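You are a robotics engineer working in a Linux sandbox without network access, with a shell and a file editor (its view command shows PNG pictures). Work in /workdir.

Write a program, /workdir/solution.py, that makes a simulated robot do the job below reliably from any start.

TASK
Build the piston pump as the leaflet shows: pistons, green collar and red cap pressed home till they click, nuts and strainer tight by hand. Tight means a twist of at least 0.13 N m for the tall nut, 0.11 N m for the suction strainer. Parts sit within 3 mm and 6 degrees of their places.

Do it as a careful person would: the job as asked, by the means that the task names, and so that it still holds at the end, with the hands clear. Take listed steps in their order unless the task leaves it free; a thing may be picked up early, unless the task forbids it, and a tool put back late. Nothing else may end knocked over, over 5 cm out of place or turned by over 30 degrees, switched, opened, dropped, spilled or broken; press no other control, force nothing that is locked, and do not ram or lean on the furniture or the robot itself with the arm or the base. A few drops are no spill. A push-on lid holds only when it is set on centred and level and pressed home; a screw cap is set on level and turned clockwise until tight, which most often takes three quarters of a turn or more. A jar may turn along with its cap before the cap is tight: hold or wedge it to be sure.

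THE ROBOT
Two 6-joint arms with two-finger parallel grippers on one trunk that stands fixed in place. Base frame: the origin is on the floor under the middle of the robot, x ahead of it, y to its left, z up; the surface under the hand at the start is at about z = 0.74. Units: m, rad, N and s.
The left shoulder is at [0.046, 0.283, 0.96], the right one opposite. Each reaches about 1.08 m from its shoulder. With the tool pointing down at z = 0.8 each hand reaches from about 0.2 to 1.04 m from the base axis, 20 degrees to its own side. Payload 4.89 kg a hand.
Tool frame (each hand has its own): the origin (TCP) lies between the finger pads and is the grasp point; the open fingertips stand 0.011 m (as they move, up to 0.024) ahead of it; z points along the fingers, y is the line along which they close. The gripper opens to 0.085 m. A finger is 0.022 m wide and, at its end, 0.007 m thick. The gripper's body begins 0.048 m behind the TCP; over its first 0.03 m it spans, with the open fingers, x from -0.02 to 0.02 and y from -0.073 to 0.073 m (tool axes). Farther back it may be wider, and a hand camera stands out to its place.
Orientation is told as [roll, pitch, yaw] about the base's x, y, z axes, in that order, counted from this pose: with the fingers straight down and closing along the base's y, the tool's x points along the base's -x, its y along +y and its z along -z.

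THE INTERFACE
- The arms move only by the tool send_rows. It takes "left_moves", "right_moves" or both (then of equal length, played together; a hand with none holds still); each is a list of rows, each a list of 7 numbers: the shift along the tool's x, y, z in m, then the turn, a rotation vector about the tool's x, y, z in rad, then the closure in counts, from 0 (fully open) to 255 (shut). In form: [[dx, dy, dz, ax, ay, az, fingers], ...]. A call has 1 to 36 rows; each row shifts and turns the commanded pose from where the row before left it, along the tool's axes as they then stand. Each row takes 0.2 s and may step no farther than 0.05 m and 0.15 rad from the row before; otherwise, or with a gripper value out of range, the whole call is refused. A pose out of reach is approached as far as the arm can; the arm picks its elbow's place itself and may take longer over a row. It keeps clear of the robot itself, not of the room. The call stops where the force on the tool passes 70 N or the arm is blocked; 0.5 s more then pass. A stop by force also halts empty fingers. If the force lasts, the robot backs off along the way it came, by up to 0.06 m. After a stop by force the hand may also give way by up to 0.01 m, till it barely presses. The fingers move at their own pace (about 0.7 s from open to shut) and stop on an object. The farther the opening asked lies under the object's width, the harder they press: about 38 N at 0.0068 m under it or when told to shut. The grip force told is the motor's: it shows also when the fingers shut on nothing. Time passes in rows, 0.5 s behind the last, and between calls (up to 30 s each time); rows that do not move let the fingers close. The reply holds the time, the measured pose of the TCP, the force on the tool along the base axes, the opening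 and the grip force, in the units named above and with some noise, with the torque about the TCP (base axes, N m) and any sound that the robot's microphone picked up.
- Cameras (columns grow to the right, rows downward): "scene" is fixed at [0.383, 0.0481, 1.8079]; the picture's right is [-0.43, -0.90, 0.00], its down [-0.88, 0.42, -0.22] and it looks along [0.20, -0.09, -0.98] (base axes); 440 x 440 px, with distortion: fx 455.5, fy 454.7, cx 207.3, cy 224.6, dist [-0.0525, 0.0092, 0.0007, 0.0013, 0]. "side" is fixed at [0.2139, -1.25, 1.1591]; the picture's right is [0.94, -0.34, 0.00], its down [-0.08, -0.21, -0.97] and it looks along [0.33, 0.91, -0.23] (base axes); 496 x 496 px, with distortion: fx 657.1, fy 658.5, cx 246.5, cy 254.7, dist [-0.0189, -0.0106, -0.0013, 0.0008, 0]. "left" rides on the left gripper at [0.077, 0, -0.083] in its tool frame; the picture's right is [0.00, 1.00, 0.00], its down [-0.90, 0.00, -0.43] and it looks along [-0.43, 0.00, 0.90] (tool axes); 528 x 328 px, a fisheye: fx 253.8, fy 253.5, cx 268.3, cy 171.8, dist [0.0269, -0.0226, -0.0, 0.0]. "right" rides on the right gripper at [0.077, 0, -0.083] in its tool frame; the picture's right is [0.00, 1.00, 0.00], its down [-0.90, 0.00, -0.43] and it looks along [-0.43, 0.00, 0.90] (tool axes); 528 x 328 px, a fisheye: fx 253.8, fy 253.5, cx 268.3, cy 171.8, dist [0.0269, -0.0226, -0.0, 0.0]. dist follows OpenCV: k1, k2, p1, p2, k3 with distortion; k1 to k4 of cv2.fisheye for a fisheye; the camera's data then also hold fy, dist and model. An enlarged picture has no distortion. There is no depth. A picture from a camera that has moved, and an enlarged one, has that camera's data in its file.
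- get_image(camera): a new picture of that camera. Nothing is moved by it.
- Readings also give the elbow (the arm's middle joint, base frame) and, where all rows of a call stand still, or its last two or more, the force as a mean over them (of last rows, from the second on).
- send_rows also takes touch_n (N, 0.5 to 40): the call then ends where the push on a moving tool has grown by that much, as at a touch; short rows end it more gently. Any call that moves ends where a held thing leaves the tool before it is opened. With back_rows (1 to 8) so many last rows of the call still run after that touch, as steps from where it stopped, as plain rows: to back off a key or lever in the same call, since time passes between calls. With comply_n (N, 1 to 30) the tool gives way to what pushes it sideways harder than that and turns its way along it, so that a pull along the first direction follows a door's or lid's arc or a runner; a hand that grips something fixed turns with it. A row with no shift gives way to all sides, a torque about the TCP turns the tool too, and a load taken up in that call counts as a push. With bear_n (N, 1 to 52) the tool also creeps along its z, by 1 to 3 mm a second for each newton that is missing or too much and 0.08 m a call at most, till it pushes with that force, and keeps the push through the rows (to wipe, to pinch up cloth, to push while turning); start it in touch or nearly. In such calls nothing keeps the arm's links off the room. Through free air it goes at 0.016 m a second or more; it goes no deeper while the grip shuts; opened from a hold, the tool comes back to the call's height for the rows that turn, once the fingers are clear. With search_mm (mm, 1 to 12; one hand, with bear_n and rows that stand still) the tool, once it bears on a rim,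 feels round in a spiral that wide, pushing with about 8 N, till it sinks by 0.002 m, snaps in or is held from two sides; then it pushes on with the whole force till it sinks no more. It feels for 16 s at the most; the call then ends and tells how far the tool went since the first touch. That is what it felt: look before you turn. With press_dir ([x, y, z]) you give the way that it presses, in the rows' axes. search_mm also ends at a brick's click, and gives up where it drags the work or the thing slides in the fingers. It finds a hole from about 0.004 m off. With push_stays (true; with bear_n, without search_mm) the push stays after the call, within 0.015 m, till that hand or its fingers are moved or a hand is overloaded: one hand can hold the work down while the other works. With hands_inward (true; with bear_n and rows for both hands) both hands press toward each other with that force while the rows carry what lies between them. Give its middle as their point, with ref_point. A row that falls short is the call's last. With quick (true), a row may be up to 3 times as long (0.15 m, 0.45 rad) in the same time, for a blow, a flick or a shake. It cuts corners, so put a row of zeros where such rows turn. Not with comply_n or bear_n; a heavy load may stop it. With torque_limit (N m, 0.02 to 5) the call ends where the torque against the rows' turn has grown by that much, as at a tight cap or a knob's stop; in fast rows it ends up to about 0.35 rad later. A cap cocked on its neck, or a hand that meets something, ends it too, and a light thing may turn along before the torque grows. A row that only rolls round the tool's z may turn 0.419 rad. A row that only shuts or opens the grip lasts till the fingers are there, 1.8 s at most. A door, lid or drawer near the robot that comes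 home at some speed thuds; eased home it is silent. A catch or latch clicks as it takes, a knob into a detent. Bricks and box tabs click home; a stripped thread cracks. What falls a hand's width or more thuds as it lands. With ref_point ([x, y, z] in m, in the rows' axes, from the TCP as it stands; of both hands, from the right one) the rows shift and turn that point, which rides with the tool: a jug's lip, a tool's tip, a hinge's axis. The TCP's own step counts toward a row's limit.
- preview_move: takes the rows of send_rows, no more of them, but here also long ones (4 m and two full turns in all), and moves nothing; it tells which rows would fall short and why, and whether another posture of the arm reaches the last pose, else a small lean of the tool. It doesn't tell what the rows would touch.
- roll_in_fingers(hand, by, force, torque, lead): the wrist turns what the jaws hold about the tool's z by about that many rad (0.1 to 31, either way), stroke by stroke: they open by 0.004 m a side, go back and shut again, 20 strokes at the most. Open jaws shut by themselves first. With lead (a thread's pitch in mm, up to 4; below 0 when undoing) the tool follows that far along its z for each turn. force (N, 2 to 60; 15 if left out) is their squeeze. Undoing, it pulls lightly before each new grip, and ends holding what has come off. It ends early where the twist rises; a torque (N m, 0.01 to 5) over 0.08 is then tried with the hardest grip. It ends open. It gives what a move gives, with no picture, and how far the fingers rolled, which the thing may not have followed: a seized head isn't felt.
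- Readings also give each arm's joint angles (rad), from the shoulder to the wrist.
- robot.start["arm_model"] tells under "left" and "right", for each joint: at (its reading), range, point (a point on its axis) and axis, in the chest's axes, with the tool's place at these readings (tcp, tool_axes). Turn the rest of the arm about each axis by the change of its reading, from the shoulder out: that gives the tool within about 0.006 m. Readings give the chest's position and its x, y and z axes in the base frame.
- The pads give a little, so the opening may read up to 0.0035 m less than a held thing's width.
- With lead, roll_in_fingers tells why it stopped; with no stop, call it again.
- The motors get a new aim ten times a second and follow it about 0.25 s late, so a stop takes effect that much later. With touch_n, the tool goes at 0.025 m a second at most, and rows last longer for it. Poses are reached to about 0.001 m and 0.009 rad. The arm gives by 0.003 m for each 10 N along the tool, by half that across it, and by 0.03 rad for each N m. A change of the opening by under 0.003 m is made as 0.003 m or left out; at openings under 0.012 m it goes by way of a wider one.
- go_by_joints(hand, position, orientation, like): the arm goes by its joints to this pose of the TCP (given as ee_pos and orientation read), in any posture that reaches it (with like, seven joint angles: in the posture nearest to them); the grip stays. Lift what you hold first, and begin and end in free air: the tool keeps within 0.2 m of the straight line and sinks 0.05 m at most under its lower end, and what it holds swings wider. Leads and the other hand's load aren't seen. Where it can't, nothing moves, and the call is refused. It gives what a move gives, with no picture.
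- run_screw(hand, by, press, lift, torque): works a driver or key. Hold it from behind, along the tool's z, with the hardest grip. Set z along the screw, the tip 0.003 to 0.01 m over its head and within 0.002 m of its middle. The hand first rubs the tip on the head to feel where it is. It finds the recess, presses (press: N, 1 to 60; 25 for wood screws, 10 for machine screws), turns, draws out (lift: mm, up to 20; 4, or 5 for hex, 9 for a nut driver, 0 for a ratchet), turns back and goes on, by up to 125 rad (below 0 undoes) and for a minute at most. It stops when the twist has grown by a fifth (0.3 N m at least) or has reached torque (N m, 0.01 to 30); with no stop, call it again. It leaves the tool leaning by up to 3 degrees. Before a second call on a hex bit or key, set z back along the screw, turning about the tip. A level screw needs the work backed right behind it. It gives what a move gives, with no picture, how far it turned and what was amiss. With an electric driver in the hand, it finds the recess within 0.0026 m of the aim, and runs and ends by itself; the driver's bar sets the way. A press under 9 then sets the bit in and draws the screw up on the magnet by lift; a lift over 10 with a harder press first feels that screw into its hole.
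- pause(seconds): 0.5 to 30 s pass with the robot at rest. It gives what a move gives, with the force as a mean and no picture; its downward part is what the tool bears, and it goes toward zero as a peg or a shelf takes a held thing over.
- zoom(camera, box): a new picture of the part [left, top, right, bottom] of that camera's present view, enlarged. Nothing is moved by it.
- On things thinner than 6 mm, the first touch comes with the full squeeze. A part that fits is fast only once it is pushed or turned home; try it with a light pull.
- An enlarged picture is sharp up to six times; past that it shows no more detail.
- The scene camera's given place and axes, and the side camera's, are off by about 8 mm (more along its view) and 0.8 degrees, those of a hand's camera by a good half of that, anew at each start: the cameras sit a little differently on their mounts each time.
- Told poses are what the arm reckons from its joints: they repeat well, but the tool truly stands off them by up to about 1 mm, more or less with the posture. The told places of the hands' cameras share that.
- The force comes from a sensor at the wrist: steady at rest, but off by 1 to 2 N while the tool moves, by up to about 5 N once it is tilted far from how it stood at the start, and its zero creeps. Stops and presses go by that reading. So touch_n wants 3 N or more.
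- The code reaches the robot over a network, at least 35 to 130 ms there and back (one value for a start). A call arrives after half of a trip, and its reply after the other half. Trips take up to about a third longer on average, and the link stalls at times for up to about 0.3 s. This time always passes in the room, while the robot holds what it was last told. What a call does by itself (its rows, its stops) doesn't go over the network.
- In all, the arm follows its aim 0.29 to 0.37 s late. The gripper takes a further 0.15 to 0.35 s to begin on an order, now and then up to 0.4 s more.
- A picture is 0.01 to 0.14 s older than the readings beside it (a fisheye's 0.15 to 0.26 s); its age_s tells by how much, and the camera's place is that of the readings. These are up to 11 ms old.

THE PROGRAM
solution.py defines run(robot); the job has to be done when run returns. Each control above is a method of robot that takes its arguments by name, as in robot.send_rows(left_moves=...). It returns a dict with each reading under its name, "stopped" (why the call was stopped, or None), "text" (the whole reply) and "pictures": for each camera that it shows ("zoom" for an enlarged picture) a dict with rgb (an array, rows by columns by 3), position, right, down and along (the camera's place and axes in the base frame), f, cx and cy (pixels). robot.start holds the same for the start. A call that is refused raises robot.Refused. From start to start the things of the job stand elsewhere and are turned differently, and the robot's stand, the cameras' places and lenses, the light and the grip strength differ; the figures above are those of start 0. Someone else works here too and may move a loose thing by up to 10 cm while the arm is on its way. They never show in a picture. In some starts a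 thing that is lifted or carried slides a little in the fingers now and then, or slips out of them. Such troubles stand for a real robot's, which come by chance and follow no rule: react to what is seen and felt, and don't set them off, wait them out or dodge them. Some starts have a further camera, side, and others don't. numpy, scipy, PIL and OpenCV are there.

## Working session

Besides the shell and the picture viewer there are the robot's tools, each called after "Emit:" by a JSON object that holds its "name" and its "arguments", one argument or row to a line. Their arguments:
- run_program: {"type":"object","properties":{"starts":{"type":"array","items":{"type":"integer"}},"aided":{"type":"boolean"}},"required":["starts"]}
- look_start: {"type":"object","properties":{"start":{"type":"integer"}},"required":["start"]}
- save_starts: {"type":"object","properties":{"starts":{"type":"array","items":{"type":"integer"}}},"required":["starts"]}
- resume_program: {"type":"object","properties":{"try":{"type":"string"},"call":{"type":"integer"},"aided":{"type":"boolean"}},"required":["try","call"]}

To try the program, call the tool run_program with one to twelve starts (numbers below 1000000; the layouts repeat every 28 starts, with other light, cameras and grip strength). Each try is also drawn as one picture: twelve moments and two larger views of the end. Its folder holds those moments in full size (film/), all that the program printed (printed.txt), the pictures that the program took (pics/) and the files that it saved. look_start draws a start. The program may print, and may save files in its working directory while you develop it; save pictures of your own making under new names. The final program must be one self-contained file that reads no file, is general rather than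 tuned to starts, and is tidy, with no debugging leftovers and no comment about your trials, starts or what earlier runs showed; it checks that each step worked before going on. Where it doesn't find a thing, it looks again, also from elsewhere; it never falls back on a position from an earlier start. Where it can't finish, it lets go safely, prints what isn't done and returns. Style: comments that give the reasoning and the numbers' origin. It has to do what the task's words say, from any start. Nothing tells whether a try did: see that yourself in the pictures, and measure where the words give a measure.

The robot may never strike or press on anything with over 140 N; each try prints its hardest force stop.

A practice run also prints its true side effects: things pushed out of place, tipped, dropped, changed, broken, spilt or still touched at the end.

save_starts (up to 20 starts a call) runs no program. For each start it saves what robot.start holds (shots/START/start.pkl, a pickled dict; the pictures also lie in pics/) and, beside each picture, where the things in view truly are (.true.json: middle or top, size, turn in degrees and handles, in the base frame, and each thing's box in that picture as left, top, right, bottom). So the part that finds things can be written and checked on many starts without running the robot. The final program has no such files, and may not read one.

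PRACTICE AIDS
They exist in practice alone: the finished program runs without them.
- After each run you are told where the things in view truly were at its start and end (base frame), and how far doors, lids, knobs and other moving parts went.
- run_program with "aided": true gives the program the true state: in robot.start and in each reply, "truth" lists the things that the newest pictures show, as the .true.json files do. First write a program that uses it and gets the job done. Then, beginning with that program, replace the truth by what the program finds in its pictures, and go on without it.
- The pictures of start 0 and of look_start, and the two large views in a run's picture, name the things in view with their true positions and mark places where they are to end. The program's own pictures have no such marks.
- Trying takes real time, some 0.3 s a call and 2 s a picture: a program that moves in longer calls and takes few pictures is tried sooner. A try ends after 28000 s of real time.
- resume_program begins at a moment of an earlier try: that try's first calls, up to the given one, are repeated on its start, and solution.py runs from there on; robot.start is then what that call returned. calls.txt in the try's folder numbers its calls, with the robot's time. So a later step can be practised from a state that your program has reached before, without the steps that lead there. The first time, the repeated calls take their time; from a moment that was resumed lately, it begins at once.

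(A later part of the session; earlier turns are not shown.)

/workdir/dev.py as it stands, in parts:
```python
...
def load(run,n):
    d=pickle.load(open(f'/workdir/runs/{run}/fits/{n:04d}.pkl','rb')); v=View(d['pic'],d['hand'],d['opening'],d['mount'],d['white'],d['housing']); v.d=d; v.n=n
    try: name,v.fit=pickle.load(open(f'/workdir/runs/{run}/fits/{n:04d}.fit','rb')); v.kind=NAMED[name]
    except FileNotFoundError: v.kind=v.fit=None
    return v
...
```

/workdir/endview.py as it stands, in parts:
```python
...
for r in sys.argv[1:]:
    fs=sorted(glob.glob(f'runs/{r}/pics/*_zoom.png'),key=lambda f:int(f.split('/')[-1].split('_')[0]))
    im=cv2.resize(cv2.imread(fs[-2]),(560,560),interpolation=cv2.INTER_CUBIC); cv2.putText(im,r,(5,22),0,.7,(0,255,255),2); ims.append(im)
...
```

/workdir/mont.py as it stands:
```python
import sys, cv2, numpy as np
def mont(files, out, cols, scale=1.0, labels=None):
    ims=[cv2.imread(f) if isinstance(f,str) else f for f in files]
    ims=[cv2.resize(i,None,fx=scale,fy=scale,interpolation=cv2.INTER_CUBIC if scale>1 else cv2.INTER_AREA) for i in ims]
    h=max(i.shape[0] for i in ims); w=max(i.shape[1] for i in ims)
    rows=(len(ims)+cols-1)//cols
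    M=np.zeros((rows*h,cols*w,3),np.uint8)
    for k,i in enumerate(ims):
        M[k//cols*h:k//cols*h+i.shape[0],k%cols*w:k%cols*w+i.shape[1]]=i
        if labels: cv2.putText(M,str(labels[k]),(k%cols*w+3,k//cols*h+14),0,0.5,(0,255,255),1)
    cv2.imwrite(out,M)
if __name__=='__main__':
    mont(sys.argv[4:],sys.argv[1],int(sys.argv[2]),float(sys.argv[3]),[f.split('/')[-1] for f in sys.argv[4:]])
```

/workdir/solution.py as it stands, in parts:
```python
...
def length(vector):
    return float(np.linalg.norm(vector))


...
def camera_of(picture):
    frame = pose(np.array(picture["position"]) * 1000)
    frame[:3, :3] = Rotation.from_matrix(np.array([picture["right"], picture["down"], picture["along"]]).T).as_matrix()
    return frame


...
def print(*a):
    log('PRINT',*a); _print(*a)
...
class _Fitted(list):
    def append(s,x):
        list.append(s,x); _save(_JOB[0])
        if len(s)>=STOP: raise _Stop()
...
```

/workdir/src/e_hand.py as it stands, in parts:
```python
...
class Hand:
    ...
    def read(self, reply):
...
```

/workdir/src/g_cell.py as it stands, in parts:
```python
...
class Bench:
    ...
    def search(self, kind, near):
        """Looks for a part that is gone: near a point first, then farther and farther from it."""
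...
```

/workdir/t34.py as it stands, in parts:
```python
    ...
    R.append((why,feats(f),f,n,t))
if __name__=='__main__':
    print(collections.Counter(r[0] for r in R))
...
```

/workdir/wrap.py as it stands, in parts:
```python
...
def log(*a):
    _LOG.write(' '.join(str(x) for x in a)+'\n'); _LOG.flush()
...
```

```bash
cd /workdir && for r in 047_start101 047_start104; do echo == $r; a=$(grep -n "checkpoint 7" runs/$r/log.txt | cut -d: -f1); grep -n "camshaft\|checkpoint" runs/$r/log.txt | cut -c1-170 | grep -v stock; done; a=$(grep -n "checkpoint 7" runs/047_start101/log.txt | cut -d: -f1);b=$(grep -n "checkpoint 10" runs/047_start101/log.txt | cut -d: -f1); sed -n "$a,${b}p" runs/047_start101/log.txt | grep -v "pause\|zoom" | cut -c1-175
```

```text
== 047_start101
2:   TRUE camshaft (120.0, 0, [0.373, -0.227, 0.772])
80:==== checkpoint 0 call 66 real 108s
112:==== checkpoint 1 call 89 real 148s
168:==== checkpoint 2 call 130 real 221s
206:==== checkpoint 3 call 158 real 277s
244:==== checkpoint 4 call 186 real 324s
278:==== checkpoint 5 call 212 real 368s
316:==== checkpoint 6 call 242 real 416s
350:==== checkpoint 7 call 268 real 474s
359:   <plan> ('camshaft', 'right', array([-4.53,  0.  , -0.  ]), None)
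363:   fit@278 camshaft q 0.88 in housing [-160.5  -63.9    0.   122.1   -0.    -0. ] tilt 0
364:   <plan> ('camshaft', 'right', array([-13.,  -0.,  -0.]), None)
372:   <grasp> ('camshaft', array([  0.67,   0.  , -70.08, 135.29,   0.12,  -0.12]))
374:   TRUE camshaft (-92.0, 0, [0.535, -0.169, 0.819])
376:   TRUE camshaft (-92.0, 0, [0.536, -0.169, 0.819])
378:   held@288 camshaft kept 0.71 
381:   TRUE camshaft (-92.0, 0, [0.536, -0.169, 0.814])
383:   TRUE camshaft (-92.0, 0, [0.536, -0.169, 0.811])
385:   TRUE camshaft (-92.0, 1, [0.535, -0.168, 0.789])
386:   <insert> ('camshaft', np.float64(-0.3))
388:   TRUE camshaft (-92.0, 0, [0.535, -0.168, 0.789])
394:   <tamp> ('camshaft', -1.6, '')
395:==== checkpoint 8 call 297 real 537s
427:   TRUE camshaft (-93.0, 0, [0.535, -0.168, 0.789])
436:==== checkpoint 9 call 327 real 588s
474:==== checkpoint 10 call 355 real 629s
514:==== checkpoint 11 call 385 real 671s
== 047_start104
2:   TRUE camshaft (-27.0, 0, [0.752, 0.129, 0.772])
80:==== checkpoint 0 call 66 real 110s
112:==== checkpoint 1 call 89 real 141s
173:==== checkpoint 2 call 135 real 219s
211:==== checkpoint 3 call 163 real 269s
249:==== checkpoint 4 call 191 real 320s
283:==== checkpoint 5 call 217 real 361s
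317:==== checkpoint 6 call 243 real 413s
351:==== checkpoint 7 call 269 real 475s
360:   <plan> ('camshaft', 'left', array([14.27, -0.  ,  0.  ]), None)
364:   fit@279 camshaft q 0.90 in housing [ 65.1 145.9   0.  -29.1  -0.    0. ] tilt 0
365:   <plan> ('camshaft', 'left', array([15.88,  0.  , -0.  ]), None)
373:   <grasp> ('camshaft', array([ -0.03,  -0.21, -69.83, -44.99,   0.  ,  -0.24]))
375:   TRUE camshaft (-88.0, 0, [0.684, -0.018, 0.818])
378:   held@289 camshaft kept 0.59 
381:   TRUE camshaft (-88.0, 0, [0.685, -0.018, 0.813])
383:   TRUE camshaft (-88.0, 0, [0.684, -0.018, 0.789])
384:   <insert> ('camshaft', 0.2)
391:   <tamp> ('camshaft', -1.9, '')
392:==== checkpoint 8 call 297 real 527s
422:   TRUE camshaft (-88.0, 0, [0.685, -0.017, 0.789])
431:==== checkpoint 9 call 325 real 573s
465:   TRUE camshaft (-88.0, 0, [0.684, -0.017, 0.789])
470:   TRUE camshaft (-88.0, 0, [0.684, -0.018, 0.789])
473:==== checkpoint 10 call 355 real 622s
513:==== checkpoint 11 call 385 real 665s
==== checkpoint 7 call 268 real 474s
269  right=26 c=255 | t442 at[-26.6   0.9 166.8   0.2  -0.1  -0.4] err[-0.   0.2 -0.7] F[-0.1  0.2 -0.9] Tq[-0.02  0.    0.  ] w0.0 f27.6 || 
270  right=1 c=0 | t444 at[-26.6   1.  166.8   0.2  -0.1  -0.4] err[-0.   0.2 -0.4] F[-0.2  0.2 -0.7] Tq[-0.02 -0.01  0.  ] w85.1 f0.0 || 
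   housing moved [-0.4  -0.81  0.  ]
273  right=6 c=0 | t447 at[ -8.2   0.6 320.5   0.2   0.1  -0.3] err[-0.2  0.6  0.5] F[ 0.   0.1 -0.8] Tq[-0.01  0.02  0.  ] w85.1 f0.0 || 
   <plan> ('camshaft', 'right', array([-4.53,  0.  , -0.  ]), None)
276  right=9 c=0 | t451 at[-161.6  -64.7  144.5   -4.3   -0.1    0.2] err[-0.4 -0.2  0.5] F[ 0.   0.5 -0.4] Tq[-0.07  0.01  0.01] w85.1 f0.0 || 
   fit@278 camshaft q 0.88 in housing [-160.5  -63.9    0.   122.1   -0.    -0. ] tilt 0
   <plan> ('camshaft', 'right', array([-13.,  -0.,  -0.]), None)
279  right=1 c=189 | t458 at[-161.5  -64.7  144.5   -4.3   -0.     0.1] err[-0.2 -0.2  0.4] F[ 0.1  0.6 -0.2] Tq[-0.07  0.03  0.02] w21.8 f0.0 || 
280  right=3 c=189 | t459 at[-161.2  -63.2   93.9  -12.6    0.2    0. ] err[-0.8  0.7 -0.6] F[-0.4  0.2 -0.3] Tq[-0.04 -0.03  0.01] w21.8 f0.0 || 
281  right=1 c=189 | t460 at[-160.3  -63.5   94.   -12.6    0.1    0. ] err[ 0.1  0.4 -0.5] F[-0.5  0.2 -0.4] Tq[-0.02 -0.05  0.01] w21.8 f0.1 || 
284  right=8 touch_n=5.0 c=189 | t463 at[-160.8  -63.5   70.1  -13.2    0.2    0. ] err[-0.4  0.4 -0.4] F[ 0.   0.4 -0.1] Tq[-0.06  0.03  0.01] w21.8 f0.0 || 
285  right=1 c=255 | t465 at[-160.7  -63.5   70.2  -13.2    0.2    0. ] err[-0.3  0.4 -0.3] F[ 0.1  0.4 -0.1] Tq[-0.05  0.01  0.01] w14.1 f34.1 || 
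   <grasp> ('camshaft', array([  0.67,   0.  , -70.08, 135.29,   0.12,  -0.12]))
286  right=34 c=255 | t472 at[  0.2  -0.8 116.8 134.7   0.3  -0. ] err[-0.1 -0.4 -0.3] F[-0.1  0.2 -1.6] Tq[-0.01  0.02  0.01] w14.1 f33.7 || 
   TRUE camshaft (-92.0, 0, [0.535, -0.169, 0.819])
   TRUE camshaft (-92.0, 0, [0.536, -0.169, 0.819])
   held@288 camshaft kept 0.71 
   <measure> [  0.67   0.   -70.08 135.29   0.12  -0.12]
289  right=1 c=255 | t474 at[  0.3  -0.8 111.8 134.7   0.3  -0. ] err[-0.  -0.4 -0.3] F[ 0.1  0.1 -1.5] Tq[-0.01  0.04  0.02] w14.1 f34.0 || 
   TRUE camshaft (-92.0, 0, [0.536, -0.169, 0.814])
290  right=17 touch_n=7 c=255 | t476 at[  0.9  -0.8 109.  134.7   0.3  -0. ] err[ 0.6 -0.4 21.9] F[-0.1  0.6  0.2] Tq[-0.09  0.    0.01] w14.1 f33.4 || stopped in row 6 (right
   TRUE camshaft (-92.0, 0, [0.536, -0.169, 0.811])
291  right=8 bear_n=9 search_mm=3.5 press_dir=[-0.  0.  1.] c=255 | t481 at[  0.7   0.8  86.8 134.8  -0.3   0.3] err[ -0.2   1.6 -22.2] F[-0.6  0.6  0.4] Tq[-0.07  0.    0.01]
   TRUE camshaft (-92.0, 1, [0.535, -0.168, 0.789])
   <insert> ('camshaft', np.float64(-0.3))
292  right=1 c=192 | t482 at[  0.7   0.8  86.8 134.7  -0.3   0.4] err[0. 0. 0.] F[-0.1  0.5  0.1] Tq[-0.07  0.01  0.02] w20.8 f0.1 || 
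   TRUE camshaft (-92.0, 0, [0.535, -0.168, 0.789])
293  right=1 c=192 | t483 at[  0.5   0.7 111.9 134.7  -0.3   0.3] err[-0.4 -0.1  0.7] F[-0.1  0.5 -0.9] Tq[-0.08  0.01 -0.02] w21.1 f0.0 || 
294  right=1 c=192 | t484 at[  0.5  -0.4 109.4 134.7  -0.   -0. ] err[ 0.5 -0.4 -0.8] F[ 0.1  0.5 -0.2] Tq[-0.07  0.04  0.  ] w20.8 f0.1 || 
295  right=1 c=255 | t486 at[  0.6  -0.5 109.4 134.7   0.1  -0. ] err[ 0.4 -0.3 -0.4] F[ 0.1  0.7 -0.5] Tq[-0.1   0.03  0.  ] w0.0 f27.1 || 
296  right=8 touch_n=10.0 c=255 | t488 at[  0.7  -0.6 104.6 134.7   0.1  -0. ] err[ 0.7 -0.6  6.4] F[0.2 0.5 0.7] Tq[-0.02  0.04  0.02] w0.0 f27.1 || stopped in row 8 (right h
297  right=1 c=255 | t489 at[ -0.7   0.4 109.9 134.7   0.1  -0. ] err[-0.7  0.4 -0.3] F[-0.2  0.6 -0.8] Tq[-0.09  0.   -0.01] w0.0 f26.6 || 
   <tamp> ('camshaft', -1.6, '')
==== checkpoint 8 call 297 real 537s
298  right=26 c=255 | t495 at[-25.9   0.8 167.8   0.4  -0.   -0.1] err[0.7 0.1 0.3] F[ 0.3  0.6 -0.3] Tq[-0.09  0.08  0.  ] w0.0 f26.8 || 
299  right=1 c=0 | t496 at[-25.9   0.8 167.8   0.4  -0.   -0.1] err[0.4 0.1 0.1] F[ 0.3  0.6 -0.3] Tq[-0.09  0.06  0.  ] w85.1 f0.0 || 
   housing moved [-0.27 -0.26  0.03]
302  right=6 c=0 | t500 at[ -7.9  -0.7 320.2  -0.2   0.1   0. ] err[ 0.1 -0.7  0.2] F[ 0.   0.2 -0.4] Tq[-0.04  0.02  0.  ] w85.1 f0.1 || 
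   <plan> ('cam bearing', 'right', array([30., -0.,  0.]), None)
305  right=17 c=0 | t505 at[ 59.  388.9  93.8  29.8   0.3   0. ] err[-0.4 -0.3  0.8] F[0.2 0.4 0.2] Tq[-0.04  0.04  0.  ] w85.1 f0.0 || 
   fit@307 cam bearing q 0.96 in housing [ 61.2 388.   -0.1   0.1  -0.    0. ] tilt 0
   <plan> ('cam bearing', 'right', array([30.,  0., -0.]), None)
308  right=1 c=117 | t508 at[ 59.  388.8  93.6  30.3   0.2   0. ] err[-0.3 -0.4  0.4] F[ 0.3  0.1 -0.2] Tq[0.01 0.05 0.01] w46.1 f0.0 || 
309  right=3 c=117 | t510 at[ 61.3 387.8  43.   30.3   0.3   0. ] err[ 0.1 -0.2  0.1] F[0.1 0.2 0.2] Tq[-0.03  0.04  0.02] w46.1 f0.1 || 
310  right=1 c=117 | t510 at[ 61.3 387.9  43.3  30.3   0.2   0. ] err[ 0.1 -0.1  0.4] F[0.2 0.1 0.3] Tq[-0.02  0.06  0.03] w46.1 f0.0 || 
313  right=5 touch_n=5.0 c=117 | t513 at[ 61.3 387.7  30.8  30.3   0.2   0. ] err[ 0.1 -0.3 -0.1] F[0.  0.6 0. ] Tq[-0.08  0.01  0.01] w46.1 f0.1 || 
314  right=1 c=255 | t515 at[ 61.3 387.9  31.3  30.3  -0.    0.1] err[ 0.1 -0.1  0.4] F[0.3 0.3 0. ] Tq[-0.02  0.04  0.01] w38.1 f33.7 || 
   <grasp> ('cam bearing', array([  0.18,  -0.  , -30.85, -30.2 ,  -0.2 ,   0.12]))
315  right=19 c=255 | t520 at[ -0.5  -2.5 119.5   0.2   0.2   0.2] err[-0.5 -0.5 -0.4] F[-0.1  0.6 -0.4] Tq[-0.06  0.    0.  ] w38.1 f33.3 || 
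   held@317 cam bearing kept 0.88 
   <measure> [  0.18  -0.   -30.85 -30.2   -0.2    0.12]
318  right=1 c=255 | t522 at[ -0.4  -2.6 113.9   0.2   0.3   0.2] err[-0.4 -0.6 -1. ] F[-0.1  0.5 -0.6] Tq[-0.07  0.01  0.01] w38.1 f33.7 || 
319  right=1 c=255 | t523 at[ -0.3  -2.6 114.    0.2   0.3   0.2] err[-0.3 -0.6 -0.9] F[-0.2  0.4 -0.7] Tq[-0.06  0.01  0.01] w38.1 f33.1 || 
320  right=1 c=255 | t524 at[ -0.6  -2.5 114.9  -0.3   0.3   0.2] err[-0.6 -0.5  0. ] F[ 0.2  0.3 -0.6] Tq[-0.04  0.05  0.01] w38.1 f33.2 || 
321  right=24 touch_n=7 c=255 | t529 at[ 0.2 -2.  80.8  0.2  0.1 -0.2] err[0.2 0.  0.4] F[ 0.5  1.2 -0.5] Tq[-0.02  0.04  0.  ] w38.1 f33.4 || 
   TRUE camshaft (-93.0, 0, [0.535, -0.168, 0.789])
   <insert> ('cam bearing', 8.9)
322  right=1 c=120 | t530 at[ 0.2 -2.  80.8  0.2  0.1 -0.2] err[0.2 0.  0.4] F[0.2 0.2 0. ] Tq[-0.03  0.05  0.01] w44.8 f0.0 || 
323  right=1 c=120 | t531 at[ 0.1 -1.9 93.5  0.2  0.1 -0.2] err[0.1 0.1 1. ] F[ 0.3  0.4 -0.7] Tq[-0.04  0.06  0.  ] w44.8 f0.0 || 
324  right=1 c=120 | t532 at[-0.  -1.9 93.2  0.2  0.1 -0.2] err[-0.   0.1  0.3] F[ 0.2  0.4 -0.7] Tq[-0.05  0.05  0.  ] w44.8 f0.0 || 
325  right=1 c=174 | t533 at[-0.  -2.  93.3  0.2  0.1  0.3] err[-0.  -0.   0.3] F[ 0.3  0.3 -0.4] Tq[-0.03  0.07  0.  ] w26.9 f0.0 || 
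326  right=15 touch_n=10.0 c=174 | t537 at[-0.3 -1.9 78.3  0.2 -0.   0.1] err[-0.3  0.1  6.3] F[0.1 0.7 1. ] Tq[-0.12  0.04  0.01] w26.9 f0.1 || stopped in row 15 (right hand)
327  right=1 c=174 | t538 at[ 0.8 -2.  92.6  0.2 -0.   0.2] err[ 0.8  0.  -0.3] F[ 0.1  0.1 -0.6] Tq[ 0.    0.03 -0.01] w26.9 f0.0 || 
   <tamp> ('cam bearing', -1.7, '')
==== checkpoint 9 call 327 real 588s
328  right=4 c=174 | t540 at[-27.6   0.9 166.7  -0.3  -0.1  -0.3] err[-1.   0.2 -0.8] F[ 0.8  0.4 -0.6] Tq[-0.05  0.15  0.01] w26.9 f0.0 || 
329  right=1 c=0 | t541 at[-27.3   1.2 167.8  -0.3  -0.1  -0.3] err[-0.2  0.4  0.7] F[ 0.3  0.4 -0.6] Tq[-0.05  0.07  0.  ] w85.1 f0.1 || 
   housing moved [-0.03  0.44 -0.01]
332  right=6 c=0 | t544 at[ -8.2   0.6 321.2  -0.3  -0.1  -0.3] err[-0.2  0.7  1.2] F[ 0.2  0.  -0.6] Tq[0.01 0.05 0.  ] w85.1 f0.0 || 
   <plan> ('green collar', 'right', array([21.07,  0.  , -0.  ]), None)
335  right=12 c=0 | t548 at[ 30.1 227.2  87.   21.2   0.2   0.2] err[-0.3  0.5  0. ] F[0.4 0.5 0.1] Tq[-0.06  0.07  0.  ] w85.1 f0.0 || 
   fit@337 green collar q 0.86 in housing [ 32.7 224.6   0.   -8.5  -0.    0. ] tilt 0
   <plan> ('green collar', 'right', array([21.35,  0.  , -0.  ]), None)
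338  right=1 c=132 | t551 at[ 30.1 227.1  87.   21.2   0.1   0.2] err[-0.2  0.3  0. ] F[ 0.4  0.6 -0.3] Tq[-0.07  0.08  0.01] w40.6 f0.0 || 
339  right=2 c=132 | t552 at[ 33.5 224.7  37.3  21.2  -0.1   0. ] err[ 0.8  0.1 -0.2] F[0.1 0.4 0. ] Tq[-0.05  0.03  0.01] w40.6 f0.1 || 
340  right=1 c=132 | t554 at[ 33.3 224.7  37.2  21.2  -0.1  -0.1] err[ 0.6  0.1 -0.3] F[0.  0.4 0. ] Tq[-0.05  0.01  0.01] w40.6 f0.0 || 
343  right=4 touch_n=5.0 c=132 | t556 at[ 33.1 224.6  26.4  21.2  -0.1  -0.1] err[0.4 0.  0.1] F[0.1 0.2 0.1] Tq[-0.01  0.05  0.01] w40.6 f0.1 || 
344  right=1 c=255 | t557 at[ 33.1 224.6  26.6  21.7  -0.1  -0.1] err[0.4 0.  0.3] F[0.1 0.1 0.3] Tq[-0.03  0.02  0.01] w32.6 f33.8 || 
   <grasp> ('green collar', array([ -0.43,   0.05, -26.38, -29.73,   0.16,   0.04]))
345  right=13 c=255 | t561 at[  0.6  -0.1 115.7   0.1  -0.   -0.1] err[ 0.2 -0.1  0.3] F[0.  0.4 0.2] Tq[-0.06  0.03  0.01] w32.6 f33.9 || 
   held@347 green collar kept 0.63 
   <measure> [ -0.43   0.05 -26.38 -29.73   0.16   0.04]
348  right=1 c=255 | t563 at[  0.7  -0.  110.2   0.1  -0.   -0.1] err[ 0.3 -0.  -0.2] F[ 0.1  0.1 -0.2] Tq[0.   0.03 0.02] w32.6 f33.3 || 
349  right=18 touch_n=14 c=255 | t567 at[ 0.7 -0.2 83.2  0.1 -0.  -0.1] err[ 0.3 -0.2 -0.2] F[0.4 0.5 0.8] Tq[-0.06  0.03  0.02] w32.6 f34.2 || 
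   <insert> ('green collar', 1.8)
350  right=1 c=135 | t569 at[ 0.7 -0.2 83.2  0.1 -0.  -0.1] err[ 0.3 -0.2 -0.2] F[ 0.2  0.5 -0.3] Tq[-0.08  0.05  0.02] w39.7 f0.0 || 
351  right=1 c=135 | t570 at[ 0.5 -0.2 94.3  0.1 -0.1 -0.1] err[ 0.1 -0.3 -0.2] F[ 0.3  0.4 -0.9] Tq[-0.04  0.06  0.  ] w39.7 f0.1 || 
352  right=1 c=135 | t570 at[ 0.5 -0.1 94.6  0.1 -0.  -0.1] err[ 0.5 -0.1  0.4] F[ 0.3  0.4 -0.8] Tq[-0.05  0.07  0.  ] w39.7 f0.0 || 
353  right=1 c=195 | t572 at[ 0.5 -0.1 94.6  0.1 -0.  -0.1] err[ 0.4 -0.1  0.4] F[ 0.4  0.5 -0.9] Tq[-0.07  0.08  0.  ] w19.5 f0.1 || 
354  right=16 touch_n=30 c=195 | t575 at[ 0.8  0.4 88.1  0.1 -0.  -0.1] err[ 0.8  0.4 17.7] F[0.8 0.4 1.6] Tq[-0.01  0.02  0.01] w19.5 f0.3 || heard: snap / stopped in row 13 
355  right=1 c=195 | t576 at[-0.3 -0.5 93.3  0.1 -0.1  0. ] err[-0.3 -0.5 -0.9] F[ 0.1  0.3 -0.6] Tq[-0.05  0.04  0.  ] w19.5 f0.1 || 
   <tamp> ('green collar', -0.3, 'snap')
==== checkpoint 10 call 355 real 629s
```

```bash
cd /workdir && cat > t52.py <<'E'
from dev import *
import json,sys
def zooms(r):
    fs=sorted(glob.glob(f'runs/{r}/pics/*_zoom.png'),key=lambda f:int(f.split('/')[-1].split('_')[0]))
    cs=[int(l.split()[0]) for l in open(f'runs/{r}/calls.txt') if l.strip().endswith('zoom')]
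    assert len(fs)==len(cs),(len(fs),len(cs))
    return [(c,f,json.load(open(f[:-3]+'json'))) for c,f in zip(cs,fs)]
if __name__=='__main__':
    r=sys.argv[1]; Z=zooms(r); last=Z[-2][2]
    O=[(c,f,d) for c,f,d in Z if length(np.subtract(d['position'],last['position']))<.008 and length(np.subtract(d['along'],last['along']))<.03 and c>60]
    print([c for c,_,_ in O]); ims=[]
    for c,f,d in O[7:13]:
        im=cv2.imread(f); h=im.shape[0]; im=cv2.resize(im[int(h*.33):int(h*.73),int(h*.3):int(h*.7)],(420,420),interpolation=cv2.INTER_CUBIC); cv2.putText(im,str(c),(5,22),0,.7,(0,255,255),2); ims.append(im)
    cv2.imwrite(f'v/t52_{r[-3:]}.png',np.vstack([np.hstack(ims[:3]),np.hstack(ims[3:])]))
E
python3 t52.py 046_start101; python3 t52.py 046_start104; printf 'def run(robot):\n    pass\n' > solution.py
```

```text
[92, 121, 151, 180, 206, 233, 259, 290, 318, 346, 374, 403, 431, 460, 500, 541, 665, 696, 745]
[104, 132, 177, 208, 234, 262, 288, 316, 344, 375, 403, 434, 466, 496, 538, 580, 706, 734, 783]
```

Emit:
{"name": "resume_program", "arguments": {
  "try": "046_start101",
  "call": 290
}}

```text
start 101: the program ran to its end; ended at 493 s after 0 calls; force stops 0; side effects: none; picture: runs/048_start101/film.png
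truly, at the start (base frame, m): main bearing middle [0.523, 0.181, 0.746], turned 76.0 degrees; camshaft middle [0.373, -0.227, 0.772], turned 120.0 degrees; cam bearing middle [0.597, 0.222, 0.747], turned -102.0 degrees; pump element middle [0.367, -0.063, 0.753], turned 150.0 degrees; transfer tube middle [0.426, -0.352, 0.755], turned 81.0 degrees; pump element middle [0.564, -0.037, 0.753], turned -148.0 degrees; transfer tube middle [0.413, -0.054, 0.755], turned 170.0 degrees; pump element middle [0.559, 0.117, 0.753], turned -172.0 degrees; transfer tube middle [0.52, -0.542, 0.755], turned -96.0 degrees; collector ring middle [0.631, -0.546, 0.755], turned -178.0 degrees; sprung piston middle [0.635, 0.116, 0.758], turned -90.0 degrees; tall nut middle [0.572, -0.374, 0.762], turned -116.0 degrees; sprung piston middle [0.635, 0.07, 0.758], turned -90.0 degrees; tall nut middle [0.524, -0.372, 0.762], turned -113.0 degrees; sprung piston middle [0.635, 0.024, 0.758], turned -90.0 degrees; tall nut middle [0.503, -0.428, 0.77], turned -90.0 degrees
truly, at the end (base frame, m): main bearing middle [0.535, -0.165, 0.773], turned 30.0 degrees; camshaft middle [0.536, -0.167, 0.789], turned -78.0 degrees; cam bearing middle [0.597, 0.222, 0.747], turned -102.0 degrees; pump element middle [0.509, -0.21, 0.787], turned 54.0 degrees; transfer tube middle [0.426, -0.352, 0.755], turned 81.0 degrees; pump element middle [0.586, -0.165, 0.787], turned 165.0 degrees; transfer tube middle [0.413, -0.054, 0.755], turned 170.0 degrees; pump element middle [0.51, -0.121, 0.787], turned -39.0 degrees; transfer tube middle [0.52, -0.542, 0.755], turned -96.0 degrees; collector ring middle [0.631, -0.546, 0.755], turned -178.0 degrees; sprung piston middle [0.517, -0.197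, 0.788], turned 150.0 degrees; tall nut middle [0.572, -0.374, 0.762], turned -116.0 degrees; sprung piston middle [0.517, -0.134, 0.788], turned 31.0 degrees; tall nut middle [0.524, -0.372, 0.762], turned -113.0 degrees; sprung piston middle [0.571, -0.166, 0.788], turned -90.0 degrees; tall nut middle [0.503, -0.428, 0.77], turned -90.0 degrees
```

Emit:
{"name": "resume_program", "arguments": {
  "try": "046_start104",
  "call": 316
}}

```text
start 104: the program ran to its end; ended at 516 s after 0 calls; force stops 0; side effects: none; picture: runs/049_start104/film.png
truly, at the start (base frame, m): main bearing middle [0.517, -0.148, 0.746], turned -123.0 degrees; camshaft middle [0.752, 0.129, 0.772], turned -27.0 degrees; cam bearing middle [0.537, -0.033, 0.747], turned 70.0 degrees; pump element middle [0.554, 0.065, 0.753], turned -167.0 degrees; transfer tube middle [0.753, -0.356, 0.755], turned -74.0 degrees; pump element middle [0.59, 0.202, 0.753], turned 176.0 degrees; transfer tube middle [0.571, -0.122, 0.755], turned -5.0 degrees; pump element middle [0.619, 0.259, 0.753], turned -165.0 degrees; transfer tube middle [0.583, -0.169, 0.755], turned -31.0 degrees; collector ring middle [0.738, -0.463, 0.755], turned 77.0 degrees; sprung piston middle [0.785, 0.266, 0.758], turned -90.0 degrees; tall nut middle [0.653, -0.182, 0.77], turned -90.0 degrees; sprung piston middle [0.785, 0.22, 0.758], turned -90.0 degrees; tall nut middle [0.728, -0.234, 0.762], turned -79.0 degrees; sprung piston middle [0.785, 0.174, 0.758], turned -90.0 degrees; tall nut middle [0.671, -0.22, 0.762], turned -104.0 degrees
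truly, at the end (base frame, m): main bearing middle [0.685, -0.016, 0.773], turned -139.0 degrees; camshaft middle [0.685, -0.018, 0.789], turned -88.0 degrees; cam bearing middle [0.537, -0.033, 0.747], turned 70.0 degrees; pump element middle [0.736, -0.016, 0.787], turned 179.0 degrees; transfer tube middle [0.753, -0.356, 0.755], turned -74.0 degrees; pump element middle [0.659, 0.029, 0.787], turned -51.0 degrees; transfer tube middle [0.571, -0.122, 0.755], turned -5.0 degrees; pump element middle [0.659, -0.06, 0.787], turned 54.0 degrees; transfer tube middle [0.583, -0.169, 0.755], turned -31.0 degrees; collector ring middle [0.738, -0.463, 0.755], turned 77.0 degrees; sprung piston middle [0.721, -0.016, 0.788], turned -90.0 degrees; tall nut middle [0.653, -0.182, 0.77], turned -90.0 degrees; sprung piston middle [0.667, 0.016, 0.788], turned 30.0 degrees; tall nut middle [0.728, -0.234, 0.762], turned -79.0 degrees; sprung piston middle [0.667, -0.047, 0.788], turned 150.0 degrees; tall nut middle [0.671, -0.22, 0.762], turned -104.0 degrees
```

```bash
cd /workdir && sed -n '260,290p' runs/046_start101/calls.txt | tr '\n' ';'; echo; echo; sed -n '316,376p' runs/046_start104/calls.txt | tr '\n' ';'; echo; python3 - <<'E'
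import re,glob
# camshaft logs in all dev runs: grope use
for f in sorted(glob.glob('/workdir/runs/0[34]*/log.txt')):
    L=open(f).read().split('\n'); out=[]; k=None
    for l in L:
        m=re.search(r"<grasp> \('([a-z ]+)'",l)
        if m: k=m.group(1)
        if 'search_mm' in l: out.append(k)
    if out: print(f.split('/')[-2],out)
E
```

```text
260 435.3 s send_rows;261 436.3 s pause;262 436.4 s zoom;263 439.6 s send_rows;264 440.7 s pause;265 440.8 s zoom;266 445.6 s send_rows;267 448.1 s send_rows;268 448.9 s send_rows;269 450.0 s pause;270 450.1 s zoom;271 452.4 s send_rows;272 453.9 s send_rows;273 461.5 s send_rows;274 462.6 s pause;275 462.7 s zoom;276 463.7 s send_rows;277 464.6 s send_rows;278 465.5 s send_rows;279 467.3 s send_rows;280 478.3 s send_rows;281 479.5 s send_rows;282 480.4 s send_rows;283 481.3 s send_rows;284 482.6 s send_rows;285 486.4 s send_rows;286 487.2 s send_rows;287 489.9 s send_rows;288 491.6 s send_rows;289 492.7 s pause;290 492.7 s zoom;

316 516.1 s zoom;317 518.1 s send_rows;318 519.2 s pause;319 519.3 s zoom;320 522.1 s send_rows;321 523.2 s pause;322 523.3 s zoom;323 525.0 s send_rows;324 526.4 s send_rows;325 527.2 s send_rows;326 528.3 s pause;327 528.4 s zoom;328 529.9 s send_rows;329 532.0 s send_rows;330 535.0 s send_rows;331 536.0 s pause;332 536.1 s zoom;333 537.0 s send_rows;334 542.4 s send_rows;335 543.6 s send_rows;336 544.6 s send_rows;337 546.3 s send_rows;338 548.5 s send_rows;339 552.0 s send_rows;340 552.9 s send_rows;341 554.4 s send_rows;342 556.1 s send_rows;343 557.2 s pause;344 557.2 s zoom;345 559.3 s send_rows;346 560.4 s pause;347 560.5 s zoom;348 564.4 s send_rows;349 565.5 s pause;350 565.6 s zoom;351 567.3 s send_rows;352 568.6 s send_rows;353 569.5 s send_rows;354 570.6 s pause;355 570.6 s zoom;356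 572.2 s send_rows;357 573.5 s send_rows;358 577.8 s send_rows;359 578.8 s pause;360 578.9 s zoom;361 579.9 s send_rows;362 580.9 s send_rows;363 581.9 s send_rows;364 584.5 s send_rows;365 603.2 s send_rows;366 605.1 s send_rows;367 606.0 s send_rows;368 606.9 s send_rows;369 608.4 s send_rows;370 612.1 s send_rows;371 613.0 s send_rows;372 614.5 s send_rows;373 616.2 s send_rows;374 617.3 s pause;375 617.4 s zoom;376 619.6 s send_rows;
030_start46 ['red cap']
032_start65 ['pump element', 'collector ring', 'red cap']
034_start34 ['collector ring']
036_start38 ['green collar']
044_start42 ['pump element']
047_start101 ['main bearing', 'camshaft']
```

Emit:
{"name": "resume_program", "arguments": {
  "try": "046_start104",
  "call": 344
}}

```text
start 104: the program ran to its end; ended at 557 s after 0 calls; force stops 0; side effects: none; picture: runs/050_start104/film.png
truly, at the start (base frame, m): main bearing middle [0.517, -0.148, 0.746], turned -123.0 degrees; camshaft middle [0.752, 0.129, 0.772], turned -27.0 degrees; cam bearing middle [0.537, -0.033, 0.747], turned 70.0 degrees; pump element middle [0.554, 0.065, 0.753], turned -167.0 degrees; transfer tube middle [0.753, -0.356, 0.755], turned -74.0 degrees; pump element middle [0.59, 0.202, 0.753], turned 176.0 degrees; transfer tube middle [0.571, -0.122, 0.755], turned -5.0 degrees; pump element middle [0.619, 0.259, 0.753], turned -165.0 degrees; transfer tube middle [0.583, -0.169, 0.755], turned -31.0 degrees; collector ring middle [0.738, -0.463, 0.755], turned 77.0 degrees; sprung piston middle [0.785, 0.266, 0.758], turned -90.0 degrees; tall nut middle [0.653, -0.182, 0.77], turned -90.0 degrees; sprung piston middle [0.785, 0.22, 0.758], turned -90.0 degrees; tall nut middle [0.728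, -0.234, 0.762], turned -79.0 degrees; sprung piston middle [0.785, 0.174, 0.758], turned -90.0 degrees; tall nut middle [0.671, -0.22, 0.762], turned -104.0 degrees
truly, at the end (base frame, m): main bearing middle [0.685, -0.016, 0.773], turned -139.0 degrees; camshaft middle [0.685, -0.018, 0.789], turned -89.0 degrees; cam bearing middle [0.685, -0.017, 0.788], turned 100.0 degrees; pump element middle [0.736, -0.016, 0.787], turned 169.0 degrees; transfer tube middle [0.753, -0.356, 0.755], turned -74.0 degrees; pump element middle [0.659, 0.029, 0.787], turned -43.0 degrees; transfer tube middle [0.571, -0.122, 0.755], turned -5.0 degrees; pump element middle [0.659, -0.06, 0.787], turned 54.0 degrees; transfer tube middle [0.583, -0.169, 0.755], turned -31.0 degrees; collector ring middle [0.738, -0.463, 0.755], turned 77.0 degrees; sprung piston middle [0.721, -0.016, 0.788], turned -90.0 degrees; tall nut middle [0.653, -0.182, 0.77], turned -90.0 degrees; sprung piston middle [0.667, 0.016, 0.788], turned 30.0 degrees; tall nut middle [0.728, -0.234, 0.762], turned -79.0 degrees; sprung piston middle [0.667, -0.047, 0.788], turned 150.0 degrees; tall nut middle [0.671, -0.22, 0.762], turned -104.0 degrees
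```

```bash
cd /workdir && cat > solution.py <<'E'
import numpy as np
def run(robot):
    s=robot.start
    print(s['text'][-900:])
E
grep -B8 -A8 "search_mm" runs/036_start38/log.txt | grep -v "pause\|zoom" | cut -c1-400
```

```text
   <grasp> ('green collar', array([ -0.25,   0.05, -25.78, -29.77,   0.06,   0.1 ]))
330  right=16 c=255 | t544 at[  0.3  -0.3 114.7   0.2   0.1  -0.2] err[ 0.  -0.3 -0.1] F[0.2 0.9 1.4] Tq[-0.14  0.08  0.01] w32.8 f36.7 || 
   held@332 green collar kept 0.65 
   <measure> [ -0.25   0.05 -25.78 -29.77   0.06   0.1 ]
333  right=1 c=255 | t546 at[  0.2  -0.5 109.2   0.2   0.1  -0.1] err[-0.1 -0.5 -0.6] F[0.6 0.2 1.7] Tq[-0.02  0.11  0.02] w32.8 f36.7 || 
334  right=18 touch_n=7 c=255 | t548 at[  0.4  -0.4 104.3   0.2   0.1  -0.2] err[ 0.1 -0.4 21.5] F[0.6 0.5 0.5] Tq[-0.07  0.12 -0.02] w32.8 f36.9 || stopped in row 7 (right hand): the force on the tool changed by as much as was asked; the commanded pose now lies on the row's line, as far along as the tool got EXTRA [('stopped in row 7 (right hand)', "the force on the tool changed by as much as was
335  right=8 bear_n=9 search_mm=3.5 press_dir=[-0.  0.  1.] c=255 | t567 at[ 1.8 -1.1 81.8  0.2 -0.2 -0. ] err[  1.4  -0.7 -22.5] F[1.3 1.7 8. ] Tq[-0.08  0.01  0.  ] w32.8 f37.3 || the right tool went since the first touch: [0.0008, -0.0009, -0.0003] EXTRA [('the right tool went since the first touch', [0.0008, -0.0009, -0.0003])]
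   <insert> ('green collar', np.float64(1.0))
336  right=1 c=135 | t569 at[ 1.8 -1.  81.9  0.2 -0.2 -0. ] err[  1.4  -0.6 -22.4] F[0.5 0.7 1.2] Tq[-0.12  0.11 -0.01] w39.6 f0.0 || 
337  right=1 c=135 | t570 at[ 1.2 -1.9 90.4  0.2 -0.2 -0. ] err[  0.8  -1.5 -25.6] F[0.4 1.  0.5] Tq[-0.15  0.07 -0.02] w39.6 f0.0 || 
PRINT Attempt 1: the right arm did not get where it was sent: out of reach.
338  right=4 c=135 | t571 at[-26.1  -0.5 167.6   0.2   0.2  -0.2] err[ 0.1  0.1 -0.1] F[0.9 0.6 0.8] Tq[-0.1   0.15 -0.01] w39.6 f0.1 || 
339  right=1 c=0 | t572 at[-26.   -0.3 167.5   0.2   0.3  -0.2] err[ 0.1  0.2 -0.1] F[1.2 0.8 0.7] Tq[-0.13  0.19 -0.01] w85.2 f0.1 || 
```

Emit:
{"name": "resume_program", "arguments": {
  "try": "046_start104",
  "call": 364
}}

```text
start 104: the program ran to its end; ended at 585 s after 0 calls; force stops 0; side effects: radial lock is still touched; picture: runs/051_start104/film.png
truly, at the start (base frame, m): main bearing middle [0.517, -0.148, 0.746], turned -123.0 degrees; camshaft middle [0.752, 0.129, 0.772], turned -27.0 degrees; cam bearing middle [0.537, -0.033, 0.747], turned 70.0 degrees; pump element middle [0.554, 0.065, 0.753], turned -167.0 degrees; transfer tube middle [0.753, -0.356, 0.755], turned -74.0 degrees; pump element middle [0.59, 0.202, 0.753], turned 176.0 degrees; transfer tube middle [0.571, -0.122, 0.755], turned -5.0 degrees; pump element middle [0.619, 0.259, 0.753], turned -165.0 degrees; transfer tube middle [0.583, -0.169, 0.755], turned -31.0 degrees; collector ring middle [0.738, -0.463, 0.755], turned 77.0 degrees; sprung piston middle [0.785, 0.266, 0.758], turned -90.0 degrees; tall nut middle [0.653, -0.182, 0.77], turned -90.0 degrees; sprung piston middle [0.785, 0.22, 0.758], turned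 -90.0 degrees; tall nut middle [0.728, -0.234, 0.762], turned -79.0 degrees; sprung piston middle [0.785, 0.174, 0.758], turned -90.0 degrees; tall nut middle [0.671, -0.22, 0.762], turned -104.0 degrees
truly, at the end (base frame, m): main bearing middle [0.685, -0.016, 0.773], turned -139.0 degrees; camshaft middle [0.685, -0.018, 0.789], turned -89.0 degrees; cam bearing middle [0.685, -0.017, 0.788], turned 100.0 degrees; pump element middle [0.736, -0.016, 0.787], turned 178.0 degrees; transfer tube middle [0.753, -0.356, 0.755], turned -74.0 degrees; pump element middle [0.659, 0.029, 0.787], turned -52.0 degrees; transfer tube middle [0.571, -0.122, 0.755], turned -5.0 degrees; pump element middle [0.659, -0.06, 0.787], turned 57.0 degrees; transfer tube middle [0.583, -0.169, 0.755], turned -31.0 degrees; collector ring middle [0.738, -0.463, 0.755], turned 77.0 degrees; sprung piston middle [0.721, -0.016, 0.788], turned -90.0 degrees; tall nut middle [0.653, -0.182, 0.77], turned -90.0 degrees; sprung piston middle [0.667, 0.016, 0.788], turned 30.0 degrees; tall nut middle [0.728, -0.234, 0.762], turned -79.0 degrees; sprung piston middle [0.667, -0.047, 0.788], turned 150.0 degrees; tall nut middle [0.671, -0.22, 0.762], turned -104.0 degrees
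ntation: [-0.004, 0.004, 0.003]
left_wrist_force: [1.2, 0.1, -1.2]
left_wrist_torque: [0.0, 0.15, -0.02]
left_grip_width: 0.0326
left_finger_force: 34.8
left_joint angles: [0.431, 0.782, 0.0, 1.25, 2.032, 1.566, 0.435]
left_elbow: [0.3289, 0.2892, 1.261]
right_ee_pos: [0.3969, -0.5501, 1.0506]
right_orientation: [0.002, -0.002, -0.002]
right_wrist_force: [-0.7, -0.5, -0.7]
right_wrist_torque: [0.08, -0.11, 0.01]
right_grip_width: 0.0851
right_finger_force: 0.1
right_joint angles: [-0.75, -0.365, 0.0, 2.1, 1.735, 1.569, -0.749]
right_elbow: [-0.046, -0.3119, 1.3572]
left joints allow a turn about the tool's z of: [3.491, -2.618]
chest position: [0.0002, 0.0001, 0.96]
chest axes: [[1.0, 0.0, 0.0], [0.0, 1.0, 0.0], [0.0, 0.0, 1.0]]
stopped in row 11 (left hand): the force on the tool changed by as much as was asked; the commanded pose now lies on the row's line, as far along as the tool got
```

Emit:
{"name": "resume_program", "arguments": {
  "try": "046_start104",
  "call": 365
}}

```text
start 104: the program ran to its end; ended at 603 s after 0 calls; force stops 0; side effects: radial lock is still touched; picture: runs/052_start104/film.png
truly, at the start (base frame, m): main bearing middle [0.517, -0.148, 0.746], turned -123.0 degrees; camshaft middle [0.752, 0.129, 0.772], turned -27.0 degrees; cam bearing middle [0.537, -0.033, 0.747], turned 70.0 degrees; pump element middle [0.554, 0.065, 0.753], turned -167.0 degrees; transfer tube middle [0.753, -0.356, 0.755], turned -74.0 degrees; pump element middle [0.59, 0.202, 0.753], turned 176.0 degrees; transfer tube middle [0.571, -0.122, 0.755], turned -5.0 degrees; pump element middle [0.619, 0.259, 0.753], turned -165.0 degrees; transfer tube middle [0.583, -0.169, 0.755], turned -31.0 degrees; collector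 ring middle [0.738, -0.463, 0.755], turned 77.0 degrees; sprung piston middle [0.785, 0.266, 0.758], turned -90.0 degrees; tall nut middle [0.653, -0.182, 0.77], turned -90.0 degrees; sprung piston middle [0.785, 0.22, 0.758], turned -90.0 degrees; tall nut middle [0.728, -0.234, 0.762], turned -79.0 degrees; sprung piston middle [0.785, 0.174, 0.758], turned -90.0 degrees; tall nut middle [0.671, -0.22, 0.762], turned -104.0 degrees
truly, at the end (base frame, m): main bearing middle [0.685, -0.016, 0.773], turned -135.0 degrees; camshaft middle [0.685, -0.017, 0.789], turned -74.0 degrees; cam bearing middle [0.685, -0.017, 0.788], turned 115.0 degrees; pump element middle [0.736, -0.016, 0.787], turned 179.0 degrees; transfer tube middle [0.753, -0.356, 0.755], turned -74.0 degrees; pump element middle [0.659, 0.029, 0.787], turned -59.0 degrees; transfer tube middle [0.571, -0.122, 0.755], turned -5.0 degrees; pump element middle [0.659, -0.06, 0.787], turned 62.0 degrees; transfer tube middle [0.583, -0.169, 0.755], turned -31.0 degrees; collector ring middle [0.738, -0.463, 0.755], turned 77.0 degrees; sprung piston middle [0.721, -0.016, 0.788], turned -90.0 degrees; tall nut middle [0.653, -0.182, 0.77], turned -90.0 degrees; sprung piston middle [0.667, 0.016, 0.788], turned 30.0 degrees; tall nut middle [0.728, -0.234, 0.762], turned -79.0 degrees; sprung piston middle [0.667, -0.047, 0.788], turned 150.0 degrees; tall nut middle [0.671, -0.22, 0.762], turned -104.0 degrees
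ft_orientation: [-0.006, -0.009, 0.003]
left_wrist_force: [2.2, -0.3, 6.7]
left_mean force: [0.98, 0.53, 6.23]
left_wrist_torque: [0.0, 0.07, -0.03]
left_grip_width: 0.0326
left_finger_force: 34.8
left_joint angles: [0.431, 0.803, 0.0, 1.281, 2.094, 1.569, 0.435]
left_elbow: [0.3349, 0.286, 1.255]
right_ee_pos: [0.3969, -0.5502, 1.0507]
right_orientation: [0.002, -0.002, -0.002]
right_wrist_force: [-0.8, -0.4, -0.6]
right_mean force: [-0.84, -0.38, -0.64]
right_wrist_torque: [0.07, -0.12, 0.01]
right_grip_width: 0.0851
right_finger_force: 0.1
right_joint angles: [-0.749, -0.365, 0.0, 2.1, 1.737, 1.569, -0.749]
right_elbow: [-0.0461, -0.3119, 1.3572]
left joints allow a turn about the tool's z of: [3.491, -2.618]
the left tool went since the first touch: [-0.0009, 0.0009, -0.0008]
chest position: [0.0001, 0.0001, 0.96]
chest axes: [[1.0, 0.0, 0.0001], [0.0, 1.0, 0.0], [-0.0001, 0.0, 1.0]]
```

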